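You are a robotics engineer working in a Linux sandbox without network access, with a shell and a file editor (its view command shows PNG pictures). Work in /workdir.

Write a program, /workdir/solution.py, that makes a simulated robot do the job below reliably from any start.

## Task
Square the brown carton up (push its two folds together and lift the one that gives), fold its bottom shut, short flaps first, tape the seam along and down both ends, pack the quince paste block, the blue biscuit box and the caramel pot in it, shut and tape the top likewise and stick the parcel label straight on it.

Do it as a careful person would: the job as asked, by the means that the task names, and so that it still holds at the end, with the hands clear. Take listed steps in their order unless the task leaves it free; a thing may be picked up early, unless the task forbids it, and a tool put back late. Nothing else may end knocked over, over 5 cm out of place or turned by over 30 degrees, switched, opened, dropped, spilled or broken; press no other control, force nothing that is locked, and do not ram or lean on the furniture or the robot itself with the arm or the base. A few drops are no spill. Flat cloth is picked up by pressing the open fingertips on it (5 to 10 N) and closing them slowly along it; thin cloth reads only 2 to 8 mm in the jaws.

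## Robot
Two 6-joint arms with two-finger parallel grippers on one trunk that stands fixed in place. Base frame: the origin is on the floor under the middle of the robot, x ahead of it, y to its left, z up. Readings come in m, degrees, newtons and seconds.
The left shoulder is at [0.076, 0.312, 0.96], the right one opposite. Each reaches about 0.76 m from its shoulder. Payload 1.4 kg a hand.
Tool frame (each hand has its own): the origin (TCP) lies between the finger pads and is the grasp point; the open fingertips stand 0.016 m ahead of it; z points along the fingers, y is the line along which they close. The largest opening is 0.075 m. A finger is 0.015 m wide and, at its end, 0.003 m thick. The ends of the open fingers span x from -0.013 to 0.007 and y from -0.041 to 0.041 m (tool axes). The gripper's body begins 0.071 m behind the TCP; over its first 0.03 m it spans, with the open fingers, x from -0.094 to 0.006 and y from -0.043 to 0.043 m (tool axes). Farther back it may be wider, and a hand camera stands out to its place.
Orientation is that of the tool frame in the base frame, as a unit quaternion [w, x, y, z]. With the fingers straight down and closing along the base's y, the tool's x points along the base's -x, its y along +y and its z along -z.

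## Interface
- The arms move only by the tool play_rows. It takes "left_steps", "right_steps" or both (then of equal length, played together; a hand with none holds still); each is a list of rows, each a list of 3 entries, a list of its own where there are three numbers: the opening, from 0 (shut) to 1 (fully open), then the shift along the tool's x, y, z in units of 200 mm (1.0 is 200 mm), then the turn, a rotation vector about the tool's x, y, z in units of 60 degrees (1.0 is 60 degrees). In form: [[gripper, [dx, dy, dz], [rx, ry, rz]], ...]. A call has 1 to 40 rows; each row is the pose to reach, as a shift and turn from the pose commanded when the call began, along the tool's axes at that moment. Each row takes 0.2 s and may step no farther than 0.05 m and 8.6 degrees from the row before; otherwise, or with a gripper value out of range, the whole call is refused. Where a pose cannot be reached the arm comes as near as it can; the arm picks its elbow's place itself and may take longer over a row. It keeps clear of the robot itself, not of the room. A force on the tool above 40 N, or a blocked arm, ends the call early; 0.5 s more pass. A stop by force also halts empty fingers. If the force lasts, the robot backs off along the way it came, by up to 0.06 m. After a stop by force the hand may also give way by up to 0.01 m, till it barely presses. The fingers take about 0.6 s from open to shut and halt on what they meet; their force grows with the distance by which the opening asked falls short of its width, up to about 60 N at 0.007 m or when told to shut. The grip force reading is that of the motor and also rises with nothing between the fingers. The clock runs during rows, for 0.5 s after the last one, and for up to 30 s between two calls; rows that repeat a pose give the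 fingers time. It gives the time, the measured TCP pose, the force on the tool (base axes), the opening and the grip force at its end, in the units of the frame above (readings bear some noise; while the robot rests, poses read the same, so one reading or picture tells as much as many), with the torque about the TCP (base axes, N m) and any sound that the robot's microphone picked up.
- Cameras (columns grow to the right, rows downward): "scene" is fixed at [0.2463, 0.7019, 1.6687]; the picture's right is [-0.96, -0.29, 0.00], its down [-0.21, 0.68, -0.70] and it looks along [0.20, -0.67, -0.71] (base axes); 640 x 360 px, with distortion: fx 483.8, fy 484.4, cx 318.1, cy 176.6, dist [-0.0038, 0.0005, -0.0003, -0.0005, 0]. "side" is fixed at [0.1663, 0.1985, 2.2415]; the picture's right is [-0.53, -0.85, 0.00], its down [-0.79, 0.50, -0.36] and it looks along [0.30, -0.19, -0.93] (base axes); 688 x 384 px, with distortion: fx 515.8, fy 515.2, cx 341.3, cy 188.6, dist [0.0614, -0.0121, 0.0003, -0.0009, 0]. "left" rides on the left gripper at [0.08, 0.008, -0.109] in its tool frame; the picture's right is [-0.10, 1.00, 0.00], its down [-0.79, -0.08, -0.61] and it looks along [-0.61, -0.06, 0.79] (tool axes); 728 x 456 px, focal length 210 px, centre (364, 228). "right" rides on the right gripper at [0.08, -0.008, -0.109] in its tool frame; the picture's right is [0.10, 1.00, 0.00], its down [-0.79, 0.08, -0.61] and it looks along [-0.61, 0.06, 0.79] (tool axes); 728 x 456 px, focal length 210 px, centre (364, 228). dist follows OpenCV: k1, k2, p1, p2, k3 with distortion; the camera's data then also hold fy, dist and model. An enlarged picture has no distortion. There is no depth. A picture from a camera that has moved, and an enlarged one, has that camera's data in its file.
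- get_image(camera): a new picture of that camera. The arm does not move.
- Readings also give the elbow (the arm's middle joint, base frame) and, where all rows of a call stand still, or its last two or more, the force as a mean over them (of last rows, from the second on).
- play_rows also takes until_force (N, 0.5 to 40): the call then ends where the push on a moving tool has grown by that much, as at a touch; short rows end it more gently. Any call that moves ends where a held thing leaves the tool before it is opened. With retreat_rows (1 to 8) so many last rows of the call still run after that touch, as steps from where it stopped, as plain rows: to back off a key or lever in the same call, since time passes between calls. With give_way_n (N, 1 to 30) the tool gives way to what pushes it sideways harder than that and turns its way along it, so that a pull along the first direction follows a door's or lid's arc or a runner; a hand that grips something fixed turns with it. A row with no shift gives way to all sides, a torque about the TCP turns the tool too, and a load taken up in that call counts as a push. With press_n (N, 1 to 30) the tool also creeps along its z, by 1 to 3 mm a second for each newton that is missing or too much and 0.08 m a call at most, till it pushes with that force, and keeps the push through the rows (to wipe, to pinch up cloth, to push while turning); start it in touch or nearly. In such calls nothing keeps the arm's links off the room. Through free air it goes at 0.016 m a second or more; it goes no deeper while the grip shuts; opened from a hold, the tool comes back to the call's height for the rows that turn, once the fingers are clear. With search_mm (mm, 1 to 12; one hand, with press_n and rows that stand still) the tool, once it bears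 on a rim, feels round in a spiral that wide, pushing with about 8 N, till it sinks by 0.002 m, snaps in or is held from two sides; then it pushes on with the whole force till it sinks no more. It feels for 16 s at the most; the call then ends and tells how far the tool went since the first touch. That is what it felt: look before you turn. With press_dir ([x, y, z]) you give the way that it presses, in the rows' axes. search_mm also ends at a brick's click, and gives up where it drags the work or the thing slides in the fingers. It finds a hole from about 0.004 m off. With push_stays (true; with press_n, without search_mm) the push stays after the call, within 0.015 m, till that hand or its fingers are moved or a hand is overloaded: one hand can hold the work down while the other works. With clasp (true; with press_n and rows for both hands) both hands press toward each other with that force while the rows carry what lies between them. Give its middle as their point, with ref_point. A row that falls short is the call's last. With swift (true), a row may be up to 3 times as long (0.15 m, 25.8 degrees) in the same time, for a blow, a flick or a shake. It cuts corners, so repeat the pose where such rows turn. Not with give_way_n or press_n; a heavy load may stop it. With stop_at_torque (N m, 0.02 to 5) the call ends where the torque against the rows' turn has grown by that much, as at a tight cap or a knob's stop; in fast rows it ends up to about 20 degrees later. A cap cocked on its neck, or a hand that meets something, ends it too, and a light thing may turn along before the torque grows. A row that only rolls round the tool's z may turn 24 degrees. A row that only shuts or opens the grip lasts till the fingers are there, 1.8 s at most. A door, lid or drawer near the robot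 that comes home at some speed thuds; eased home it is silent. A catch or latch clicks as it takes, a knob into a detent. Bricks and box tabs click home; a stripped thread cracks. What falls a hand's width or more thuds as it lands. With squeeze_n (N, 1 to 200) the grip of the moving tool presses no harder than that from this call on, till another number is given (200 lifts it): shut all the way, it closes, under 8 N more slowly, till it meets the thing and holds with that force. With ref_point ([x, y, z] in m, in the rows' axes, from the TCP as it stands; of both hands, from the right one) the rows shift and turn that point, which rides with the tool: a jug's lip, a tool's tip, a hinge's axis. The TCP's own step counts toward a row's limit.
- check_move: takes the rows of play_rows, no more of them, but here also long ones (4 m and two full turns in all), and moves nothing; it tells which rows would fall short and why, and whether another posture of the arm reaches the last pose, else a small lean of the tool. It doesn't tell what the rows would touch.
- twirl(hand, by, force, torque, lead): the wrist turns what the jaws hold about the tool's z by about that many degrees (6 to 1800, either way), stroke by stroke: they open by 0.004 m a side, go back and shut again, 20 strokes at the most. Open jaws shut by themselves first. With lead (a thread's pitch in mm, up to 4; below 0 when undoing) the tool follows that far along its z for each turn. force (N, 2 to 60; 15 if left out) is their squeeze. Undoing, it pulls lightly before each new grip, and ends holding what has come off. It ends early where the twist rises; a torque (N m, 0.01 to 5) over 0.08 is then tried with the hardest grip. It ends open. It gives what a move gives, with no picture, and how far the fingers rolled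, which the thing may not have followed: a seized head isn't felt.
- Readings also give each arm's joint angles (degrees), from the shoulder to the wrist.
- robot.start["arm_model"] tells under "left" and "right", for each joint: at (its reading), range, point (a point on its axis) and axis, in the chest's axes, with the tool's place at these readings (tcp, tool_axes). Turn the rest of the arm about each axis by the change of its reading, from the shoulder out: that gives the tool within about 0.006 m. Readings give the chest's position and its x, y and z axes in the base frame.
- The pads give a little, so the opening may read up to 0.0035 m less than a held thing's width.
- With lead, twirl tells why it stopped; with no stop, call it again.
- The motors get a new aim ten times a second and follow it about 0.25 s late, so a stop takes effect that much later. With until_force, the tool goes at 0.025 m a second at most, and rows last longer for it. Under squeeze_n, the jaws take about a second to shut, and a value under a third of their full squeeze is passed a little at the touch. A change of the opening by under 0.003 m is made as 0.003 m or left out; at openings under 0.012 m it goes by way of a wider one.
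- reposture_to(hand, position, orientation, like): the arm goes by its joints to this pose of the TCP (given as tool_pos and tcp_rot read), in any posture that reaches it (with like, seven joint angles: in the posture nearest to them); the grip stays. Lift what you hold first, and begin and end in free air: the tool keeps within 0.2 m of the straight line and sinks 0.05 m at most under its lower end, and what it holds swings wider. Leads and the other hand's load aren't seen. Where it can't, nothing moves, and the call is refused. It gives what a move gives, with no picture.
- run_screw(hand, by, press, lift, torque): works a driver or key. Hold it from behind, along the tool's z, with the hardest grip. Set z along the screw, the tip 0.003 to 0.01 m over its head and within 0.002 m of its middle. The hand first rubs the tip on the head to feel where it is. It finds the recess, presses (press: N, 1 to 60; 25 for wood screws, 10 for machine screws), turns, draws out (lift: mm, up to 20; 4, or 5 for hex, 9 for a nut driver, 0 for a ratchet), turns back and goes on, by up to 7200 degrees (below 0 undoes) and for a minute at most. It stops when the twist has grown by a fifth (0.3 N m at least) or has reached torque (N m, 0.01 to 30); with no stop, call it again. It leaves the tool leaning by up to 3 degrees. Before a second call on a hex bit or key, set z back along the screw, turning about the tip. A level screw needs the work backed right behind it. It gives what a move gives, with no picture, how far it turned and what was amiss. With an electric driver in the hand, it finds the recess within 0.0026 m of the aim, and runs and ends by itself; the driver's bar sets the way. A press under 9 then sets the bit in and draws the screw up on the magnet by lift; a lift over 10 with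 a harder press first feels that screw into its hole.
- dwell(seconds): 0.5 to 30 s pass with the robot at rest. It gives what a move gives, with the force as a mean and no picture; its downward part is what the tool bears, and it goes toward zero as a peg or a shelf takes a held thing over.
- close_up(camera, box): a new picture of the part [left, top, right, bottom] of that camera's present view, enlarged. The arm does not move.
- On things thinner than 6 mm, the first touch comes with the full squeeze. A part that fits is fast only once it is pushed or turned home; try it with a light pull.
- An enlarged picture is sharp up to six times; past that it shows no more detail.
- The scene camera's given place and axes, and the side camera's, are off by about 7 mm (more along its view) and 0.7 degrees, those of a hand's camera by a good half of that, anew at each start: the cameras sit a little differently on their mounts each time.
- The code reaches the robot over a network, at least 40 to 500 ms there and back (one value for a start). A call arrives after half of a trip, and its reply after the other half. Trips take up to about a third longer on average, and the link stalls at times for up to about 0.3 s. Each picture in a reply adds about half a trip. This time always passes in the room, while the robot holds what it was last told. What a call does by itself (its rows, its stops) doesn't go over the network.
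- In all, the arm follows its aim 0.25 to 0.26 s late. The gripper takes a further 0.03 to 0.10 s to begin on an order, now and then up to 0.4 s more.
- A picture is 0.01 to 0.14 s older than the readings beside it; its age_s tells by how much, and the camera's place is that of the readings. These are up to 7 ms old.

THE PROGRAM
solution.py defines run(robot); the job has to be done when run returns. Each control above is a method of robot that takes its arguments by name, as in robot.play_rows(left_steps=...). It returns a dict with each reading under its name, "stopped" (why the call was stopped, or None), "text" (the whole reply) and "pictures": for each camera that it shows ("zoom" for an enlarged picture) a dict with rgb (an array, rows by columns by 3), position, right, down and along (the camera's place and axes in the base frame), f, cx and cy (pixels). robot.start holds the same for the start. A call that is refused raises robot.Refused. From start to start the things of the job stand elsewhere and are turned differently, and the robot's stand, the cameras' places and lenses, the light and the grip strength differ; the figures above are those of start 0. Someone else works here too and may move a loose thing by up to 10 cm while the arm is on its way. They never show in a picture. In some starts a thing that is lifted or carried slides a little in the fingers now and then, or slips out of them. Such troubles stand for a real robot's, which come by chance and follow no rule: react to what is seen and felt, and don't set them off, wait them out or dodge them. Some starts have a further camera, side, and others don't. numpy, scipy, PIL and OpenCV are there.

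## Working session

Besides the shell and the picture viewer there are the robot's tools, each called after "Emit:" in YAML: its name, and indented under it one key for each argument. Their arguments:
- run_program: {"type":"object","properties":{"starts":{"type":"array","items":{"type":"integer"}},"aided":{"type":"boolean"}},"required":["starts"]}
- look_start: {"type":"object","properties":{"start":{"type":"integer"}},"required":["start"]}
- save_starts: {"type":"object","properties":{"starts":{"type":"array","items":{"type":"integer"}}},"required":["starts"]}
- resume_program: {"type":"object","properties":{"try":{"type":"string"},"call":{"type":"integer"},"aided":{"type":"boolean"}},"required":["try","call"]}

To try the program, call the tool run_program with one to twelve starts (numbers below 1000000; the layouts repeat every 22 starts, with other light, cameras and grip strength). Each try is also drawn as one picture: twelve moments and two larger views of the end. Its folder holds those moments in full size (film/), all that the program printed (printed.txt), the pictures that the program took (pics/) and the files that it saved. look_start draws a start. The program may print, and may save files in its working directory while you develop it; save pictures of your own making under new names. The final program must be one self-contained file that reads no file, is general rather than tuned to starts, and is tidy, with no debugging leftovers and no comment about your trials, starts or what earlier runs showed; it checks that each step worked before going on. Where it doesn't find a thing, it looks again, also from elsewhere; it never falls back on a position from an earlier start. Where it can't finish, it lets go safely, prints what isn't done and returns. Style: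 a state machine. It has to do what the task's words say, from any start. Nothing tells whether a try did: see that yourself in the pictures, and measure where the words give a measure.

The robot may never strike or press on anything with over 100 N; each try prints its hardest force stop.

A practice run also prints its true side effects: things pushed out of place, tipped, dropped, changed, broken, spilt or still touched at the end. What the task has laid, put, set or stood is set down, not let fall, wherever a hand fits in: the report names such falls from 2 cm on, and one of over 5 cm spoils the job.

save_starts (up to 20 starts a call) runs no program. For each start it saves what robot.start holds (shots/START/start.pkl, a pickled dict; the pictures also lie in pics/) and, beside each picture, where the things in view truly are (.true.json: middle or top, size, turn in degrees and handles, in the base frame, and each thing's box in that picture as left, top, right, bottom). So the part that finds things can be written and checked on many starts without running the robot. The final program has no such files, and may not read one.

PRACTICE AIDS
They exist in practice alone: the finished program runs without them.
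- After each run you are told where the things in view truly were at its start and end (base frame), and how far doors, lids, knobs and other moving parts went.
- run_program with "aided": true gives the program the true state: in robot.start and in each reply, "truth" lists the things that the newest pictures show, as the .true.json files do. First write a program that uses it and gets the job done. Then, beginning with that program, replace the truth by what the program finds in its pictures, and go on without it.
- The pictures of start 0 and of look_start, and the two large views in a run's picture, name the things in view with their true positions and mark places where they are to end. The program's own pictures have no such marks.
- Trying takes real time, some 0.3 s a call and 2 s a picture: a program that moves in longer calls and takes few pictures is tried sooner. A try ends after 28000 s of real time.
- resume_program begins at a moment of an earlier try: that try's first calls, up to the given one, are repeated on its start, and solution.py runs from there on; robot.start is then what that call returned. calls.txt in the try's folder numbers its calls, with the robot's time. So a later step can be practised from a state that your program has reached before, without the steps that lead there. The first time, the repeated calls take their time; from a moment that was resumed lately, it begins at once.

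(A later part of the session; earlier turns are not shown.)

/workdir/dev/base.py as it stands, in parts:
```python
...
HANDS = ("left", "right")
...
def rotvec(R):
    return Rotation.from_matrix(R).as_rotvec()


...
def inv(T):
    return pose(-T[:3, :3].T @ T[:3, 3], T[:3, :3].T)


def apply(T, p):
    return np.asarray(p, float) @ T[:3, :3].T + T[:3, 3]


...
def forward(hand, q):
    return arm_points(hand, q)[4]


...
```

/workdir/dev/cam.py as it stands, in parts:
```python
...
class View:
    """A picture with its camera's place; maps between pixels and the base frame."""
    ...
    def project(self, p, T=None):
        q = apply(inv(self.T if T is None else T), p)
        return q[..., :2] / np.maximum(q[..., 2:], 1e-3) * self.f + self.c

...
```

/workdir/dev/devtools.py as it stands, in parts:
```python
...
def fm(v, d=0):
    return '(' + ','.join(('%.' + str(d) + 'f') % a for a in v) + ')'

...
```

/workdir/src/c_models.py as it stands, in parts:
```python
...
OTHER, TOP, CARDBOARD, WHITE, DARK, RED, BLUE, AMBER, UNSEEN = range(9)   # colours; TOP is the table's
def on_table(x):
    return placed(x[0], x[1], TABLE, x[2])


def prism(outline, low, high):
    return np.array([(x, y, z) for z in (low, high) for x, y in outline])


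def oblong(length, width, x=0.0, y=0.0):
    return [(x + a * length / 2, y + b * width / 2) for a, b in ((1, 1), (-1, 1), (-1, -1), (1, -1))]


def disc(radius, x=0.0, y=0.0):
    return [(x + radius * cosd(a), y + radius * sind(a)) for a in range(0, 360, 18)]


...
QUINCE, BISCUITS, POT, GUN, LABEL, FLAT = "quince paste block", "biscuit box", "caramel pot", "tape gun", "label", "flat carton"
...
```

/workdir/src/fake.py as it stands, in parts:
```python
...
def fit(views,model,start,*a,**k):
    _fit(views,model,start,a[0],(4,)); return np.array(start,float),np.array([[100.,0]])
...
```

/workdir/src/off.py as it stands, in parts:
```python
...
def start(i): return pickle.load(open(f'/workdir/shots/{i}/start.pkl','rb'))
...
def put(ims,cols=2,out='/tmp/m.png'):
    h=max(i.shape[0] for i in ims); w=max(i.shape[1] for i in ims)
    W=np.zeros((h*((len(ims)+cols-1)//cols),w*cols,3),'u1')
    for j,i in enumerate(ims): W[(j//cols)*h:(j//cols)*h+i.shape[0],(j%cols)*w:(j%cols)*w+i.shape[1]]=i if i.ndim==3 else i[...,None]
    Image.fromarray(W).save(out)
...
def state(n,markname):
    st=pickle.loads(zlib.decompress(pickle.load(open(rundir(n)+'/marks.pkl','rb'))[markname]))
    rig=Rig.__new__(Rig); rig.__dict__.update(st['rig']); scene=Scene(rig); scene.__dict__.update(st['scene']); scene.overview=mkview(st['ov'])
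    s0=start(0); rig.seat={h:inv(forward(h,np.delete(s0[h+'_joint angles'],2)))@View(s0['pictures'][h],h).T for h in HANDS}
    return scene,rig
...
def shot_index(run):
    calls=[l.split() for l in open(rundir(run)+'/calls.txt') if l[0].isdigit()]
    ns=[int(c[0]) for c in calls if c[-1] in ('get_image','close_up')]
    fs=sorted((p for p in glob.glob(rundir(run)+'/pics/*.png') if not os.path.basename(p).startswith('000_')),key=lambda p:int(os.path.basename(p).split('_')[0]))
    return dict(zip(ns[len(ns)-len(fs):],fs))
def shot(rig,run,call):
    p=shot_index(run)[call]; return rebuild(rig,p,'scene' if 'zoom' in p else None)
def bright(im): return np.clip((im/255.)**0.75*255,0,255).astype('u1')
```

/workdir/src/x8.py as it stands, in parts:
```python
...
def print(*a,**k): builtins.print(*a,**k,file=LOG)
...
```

View /tmp/m.png

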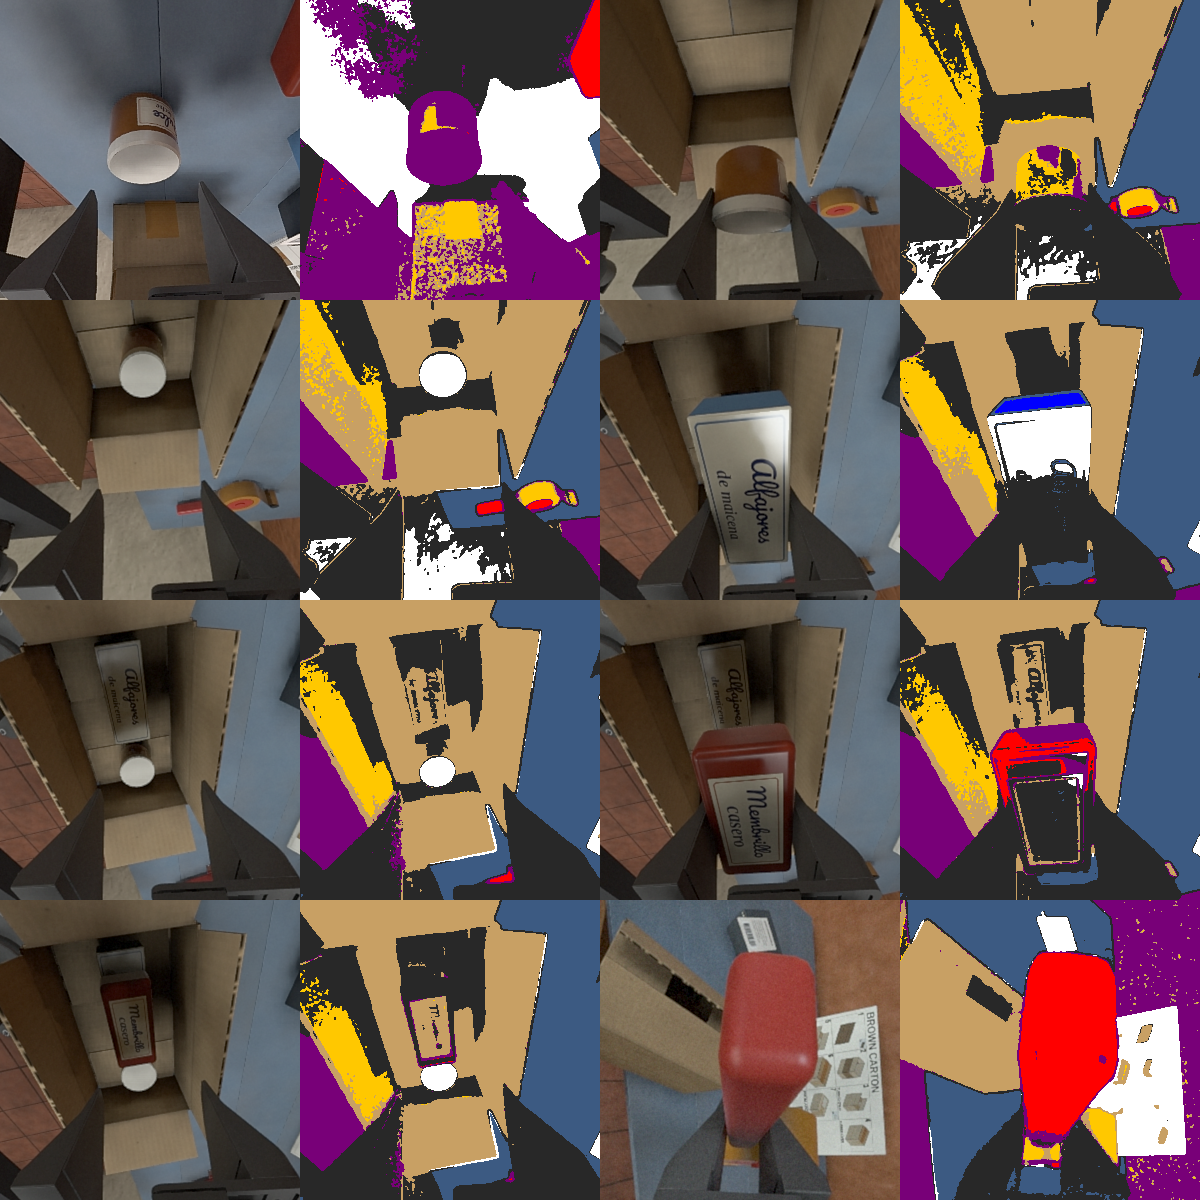

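```bash
cd /workdir/src; cat > /tmp/a.py <<'E'
exec(open('/workdir/src/off.py').read())
ims=[]
for i in (0,2,9,13,4,8,12,20,31):
    s0=start(i); print(i,[ (fm(1000*T[:3,3],1),fm(T[:3,2],2),s0['pictures'][h]['rgb'].shape[:2],round(s0['pictures'][h]['f']),s0['pictures'][h].get('dist')) for h in ('right',) for T in [inv(forward(h,np.delete(s0[h+'_joint angles'],2)))@View(s0['pictures'][h],h).T]])
for run,mk in (('77:9','tape221'),('77:0','tape202'),('77:2','tape192'),('77:13','tape143')):
    scene,rig=state(run,mk)
    print(run,[ (fm(rig.offset[h],1),fm(1000*rig.shift[h]),fm(1000*D[:3,3],1),fm(rotvec(D[:3,:3]),1)) for h in HANDS for D in [inv(rig.seat[h])@rig.mount[h]@rig.seat[h]]])
E
python3 /tmp/a.py
```

```text
0 [('(79.8,-8.1,-109.4)', '(-0.61,0.06,0.79)', (456, 728), 210, None)]
2 [('(79.6,-8.1,-109.4)', '(-0.61,0.06,0.79)', (456, 728), 210, None)]
9 [('(79.8,-8.0,-109.7)', '(-0.61,0.06,0.79)', (456, 728), 210, None)]
13 [('(79.7,-8.3,-109.7)', '(-0.61,0.06,0.79)', (456, 728), 210, None)]
4 [('(80.0,-8.1,-109.6)', '(-0.61,0.06,0.79)', (456, 728), 210, None)]
8 [('(79.6,-8.0,-109.8)', '(-0.61,0.06,0.79)', (456, 728), 210, None)]
12 [('(79.6,-8.0,-109.3)', '(-0.61,0.06,0.79)', (456, 728), 210, None)]
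20 [('(79.8,-8.3,-109.7)', '(-0.61,0.06,0.79)', (456, 728), 210, None)]
31 [('(80.0,-8.1,-109.7)', '(-0.61,0.06,0.79)', (456, 728), 210, None)]
77:9 [('(0.5,-0.1,0.3,1.6,1.4,2.3)', '(4,4,7)', '(-0.0,-3.0,-10.9)', '(0.2,0.2,0.1)'), ('(1.2,0.1,0.9,-0.3,3.6,-3.2)', '(0,5,11)', '(2.3,-5.1,-3.1)', '(-0.1,0.3,0.1)')]
77:0 [('(0.6,-0.4,0.3,-5.4,1.6,-0.5)', '(-23,5,8)', '(-1.0,-1.9,-2.4)', '(0.2,-0.1,-0.0)'), ('(0.4,-0.4,0.1,2.0,1.4,-0.5)', '(9,5,4)', '(-1.4,-7.6,2.4)', '(-0.1,0.2,0.2)')]
77:2 [('(-0.3,0.2,0.6,2.4,-0.8,2.6)', '(18,5,7)', '(-1.9,-4.1,-6.0)', '(0.3,0.1,0.2)'), ('(-0.3,-0.4,0.7,2.7,-1.2,-0.2)', '(20,-1,5)', '(-0.9,-3.8,5.0)', '(0.3,0.3,0.3)')]
77:13 [('(-0.1,0.3,-0.1,-4.7,-0.1,3.5)', '(-13,5,10)', '(1.0,-2.8,-1.2)', '(-0.1,0.2,0.1)'), ('(-0.4,-0.3,0.2,-0.4,-0.9,1.6)', '(6,1,7)', '(0.4,-5.2,5.3)', '(-0.0,-0.2,-0.2)')]
```

```bash
cd /workdir/src; cat > /tmp/a.py <<'E'
exec(open('/workdir/src/off.py').read())
ims=[]
for run,mk in (('77:9','tape221'),('77:0','tape202'),('77:2','tape192'),('77:13','tape143')):
    scene,rig=state(run,mk); s0=start(int(run.split(':')[1]))
    for h in HANDS:
        v=View(s0['pictures'][h],h); k=4
        im=cv2.resize(bright(v.rgb)[195:255,289:439],None,fx=k,fy=k,interpolation=cv2.INTER_CUBIC)
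        for T,col in ((rig.seat[h],(255,255,0)),(rig.mount[h]@rig.seat[h],(0,255,0))):
            v.T=T
            for s in (-1,1):
                P=[(-0.011,s*0.0375,0.016),(0.006,s*0.0375,0.016),(0.006,s*0.0375,-0.02)]
                cv2.polylines(im,[np.int32(((v.project(P)-(289,195))+.5)*k-.5)],False,col,1)
        ims.append(im)
put(ims,2)
E
python3 /tmp/a.py
```

```text
(no output)
```

View /tmp/m.png

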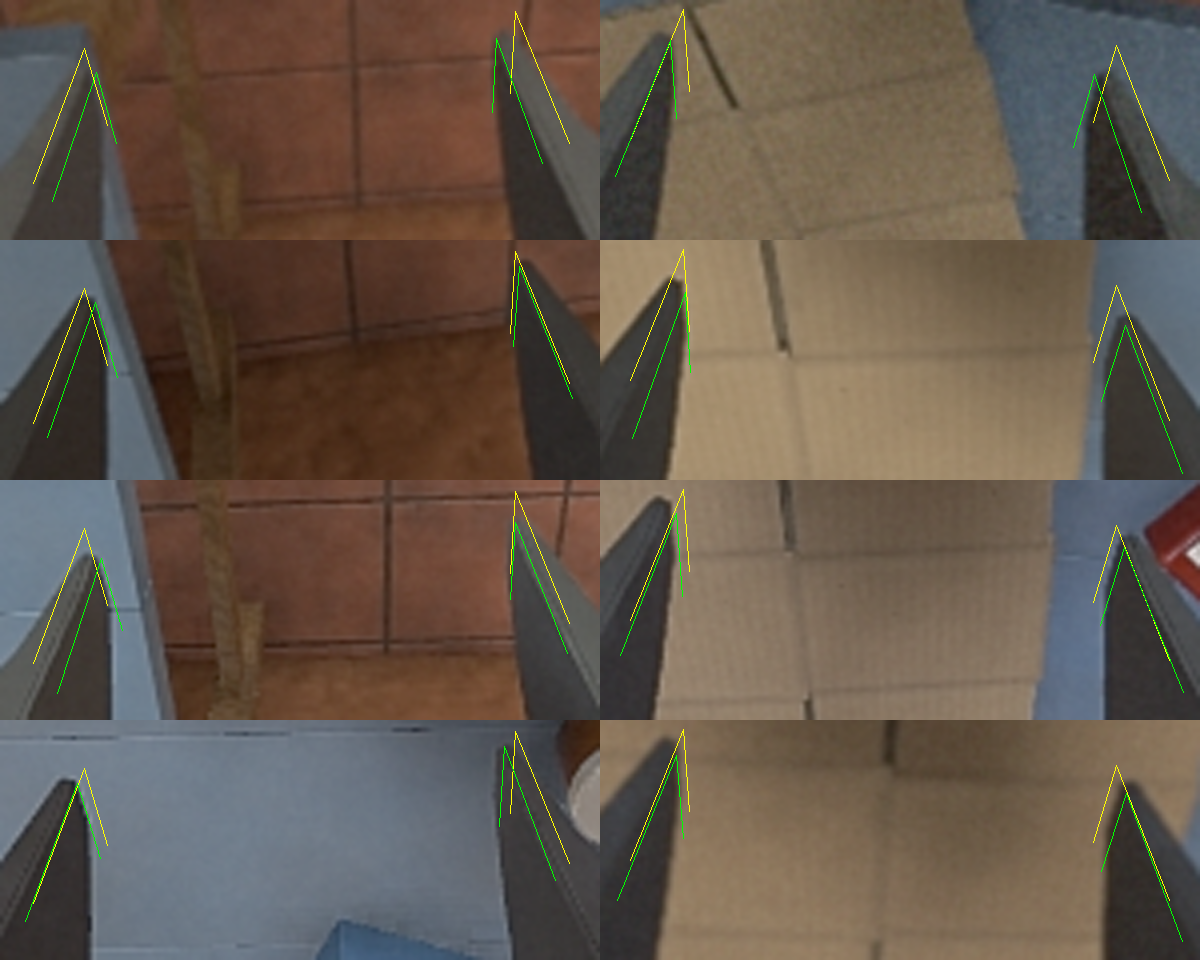

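```bash
cd /workdir/src; cat > /tmp/a.py <<'E'
exec(open('/workdir/src/off.py').read())
for run,mk,upto in (('77:0','clear37',37),('77:13','clear37',37),('77:2','clear37',37),('77:9','clear37',37)):
    scene,rig=state(run,mk); I=shot_index(run)
    V=[shot(rig,run,n) for n in I if n<upto and ('left' in I[n] or 'right' in I[n])]
    P=scene.places
    x,vo=fit(V,lambda x:[([apply(on_table(x[:3]),prism(oblong(x[3],x[4]),0.0355,0.036))],(WHITE,),(RED,))],[*P[QUINCE],0.075,0.038],(.01,.01,5,.02,.02),(4,3,3)); print(run,'Q',fm(1000*(x[:2]-P[QUINCE][:2])),fm(1000*x[3:],1),vo)
    x,vo=fit(V,lambda x:[([apply(on_table((*x[:2],0)),prism(disc(x[2]),x[3],0.048))],(WHITE,),(TOP,OTHER,AMBER,CARDBOARD,RED,DARK))],[*P[POT][:2],0.027,0.038],(.01,.01,.02,.02),(4,3,3)); print(run,'P',fm(1000*(x[:2]-P[POT][:2])),fm(1000*x[2:],1),vo)
    x,vo=fit(V,lambda x:[([apply(on_table(x[:3]),prism(oblong(x[3],x[4]),0.0415,0.042))],(WHITE,),(TOP,BLUE))],[*P[BISCUITS],0.11,0.05],(.01,.01,5,.02,.02),(4,3,3)); print(run,'B',fm(1000*(x[:2]-P[BISCUITS][:2])),fm(1000*x[3:],1),vo)
E
python3 /tmp/a.py; grep -n "\.at(" ?_*.py | cut -c1-170; cat fake.py
```

```text
77:0 Q (0,-0) (71.7,39.9) [[210.   0.]]
77:0 P (-1,0) (26.6,37.1) [[267.   0.]]
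77:0 B (-1,0) (110.1,50.8) [[581.   7.]]
77:13 Q (0,0) (72.0,39.2) [[247.  11.]]
77:13 P (-0,-0) (26.2,36.9) [[154.   2.]]
77:13 B (-1,-0) (109.0,49.8) [[463.   0.]]
77:2 Q (-0,-1) (70.8,37.1) [[262.   0.]]
77:2 P (-1,1) (26.7,38.4) [[294.   0.]]
77:2 B (-1,-0) (110.6,50.4) [[584.   1.]]
77:9 Q (0,-0) (72.1,40.2) [[227.   9.]]
77:9 P (-1,-0) (26.7,37.5) [[347.  15.]]
77:9 B (-0,0) (110.0,51.0) [[502.  24.]]
e_survey.py:9:    x, votes = fit(views, lambda x: [kind.at(on_table(x))], guess, (0.02, 0.02, 15 if kind.period > 10 else 1e-3), radii)
e_survey.py:57:            return [KINDS[name].at(on_table(p)) for name, p in zip(things, x[n:].reshape(-1, 3))]
l_label.py:74:    x, votes = fit(views, lambda x: [(kind.at(W @ placed(x[0], x[1], -0.075, x[2]))[0], (WHITE,), (CARDBOARD, AMBER, OTHER))],
"""Runs the final program without physics or checks, to catch Python errors and unreachable poses."""
import ast,glob,sys,pickle,zlib,time
src=''.join(open(p).read() for p in sorted(glob.glob('/workdir/src/?_*.py')))
class NoRaise(ast.NodeTransformer):
    def visit_Raise(s,n): return ast.copy_location(ast.Pass(),n)
exec(compile(ast.fix_missing_locations(NoRaise().visit(ast.parse(src))),'final','exec'))
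exec(open('/workdir/src/devtools.py').read().split('_views = Scene.views')[0])
box_err=tube_err=lambda *a:None
import json
N=int(sys.argv[1]) if len(sys.argv)>1 else 13
S0=pickle.load(open(f'/workdir/shots/{N}/start.pkl','rb'))
th={}
for f in glob.glob(f'/workdir/shots/{N%22}/pics/*.true.json')+glob.glob(f'/workdir/shots/{N%22+22}/pics/*.true.json'):
    for t in json.load(open(f))['things']: th.setdefault(t['name'],t)
class Fake:
    class Refused(Exception): pass
    def __init__(s):
        s.start=dict(S0,text=''); s.T={h:forward(h,np.delete(S0[h+'_joint angles'],2)) for h in HANDS}; s.w={h:.075 for h in HANDS}; s.n=0; s.t=0
    def reply(s,**k):
        s.n+=1; r=dict(text='heard: rip',stopped=None,t=s.t,**k)
        for h in HANDS: r.update({h+'_joint angles':np.insert(inverse(h,s.T[h]),2,0),h+'_tool_pos':s.T[h][:3,3],h+'_opening':s.w[h],h+'_wrist_force':np.zeros(3)})
        return r
    def play_rows(s,**k):
        for h in HANDS:
            if h+'_steps' in k:
                w,d,r=k[h+'_steps'][-1]; s.T[h]=s.T[h]@pose(vec(*d)*.2,spin(vec(*r)*60)); s.w[h]=w*.075; n=len(k[h+'_steps'])
        s.t+=.2*n+.5; return s.reply()
    def reposture_to(s,hand,like,**k): s.T[hand]=forward(hand,np.delete(like,2)); return s.reply()
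    def dwell(s,seconds): s.t+=seconds; return s.reply()
    def get_image(s,camera): return s.reply(pictures={camera:S0['pictures'][camera]})
    def close_up(s,camera,box): return s.reply(pictures={'zoom':S0['pictures'][camera]})
_fit=fit
def fit(views,model,start,*a,**k):
    _fit(views,model,start,a[0],(4,)); return np.array(start,float),np.array([[100.,0]])
def survey(s,postures):
    s.overview=s.rig.look('scene'); s.places={n:true_place(th,n) for n in GOODS+(LABEL,)}; s.places[GUN]=vec(.52,-.5,0)
    f=true_place(th,FLAT); s.tube=vec(f[0],f[1],wrap(f[2],180),2); s.edges=np.float32([[[.3,-.8]],[[.9,-.8]],[[.9,.45]],[[.3,.45]]])
Scene.survey=survey
_t=taped; taped=lambda *a:_t(*a) or True
_l=label_on_top; label_on_top=lambda *a:(_l(*a) if J.tries['label',len(J.done)] else None)
import io,contextlib
out=io.StringIO(); R=Fake(); J=Job(R); t0=time.time()
with contextlib.redirect_stdout(out): J.work(); J.let_go()
print([k[0] for k in J.tries if k[0]!='inspect'],R.n,'calls, t %.0f, cpu %.0f'%(R.t,time.time()-t0),out.getvalue()[-60:])
```

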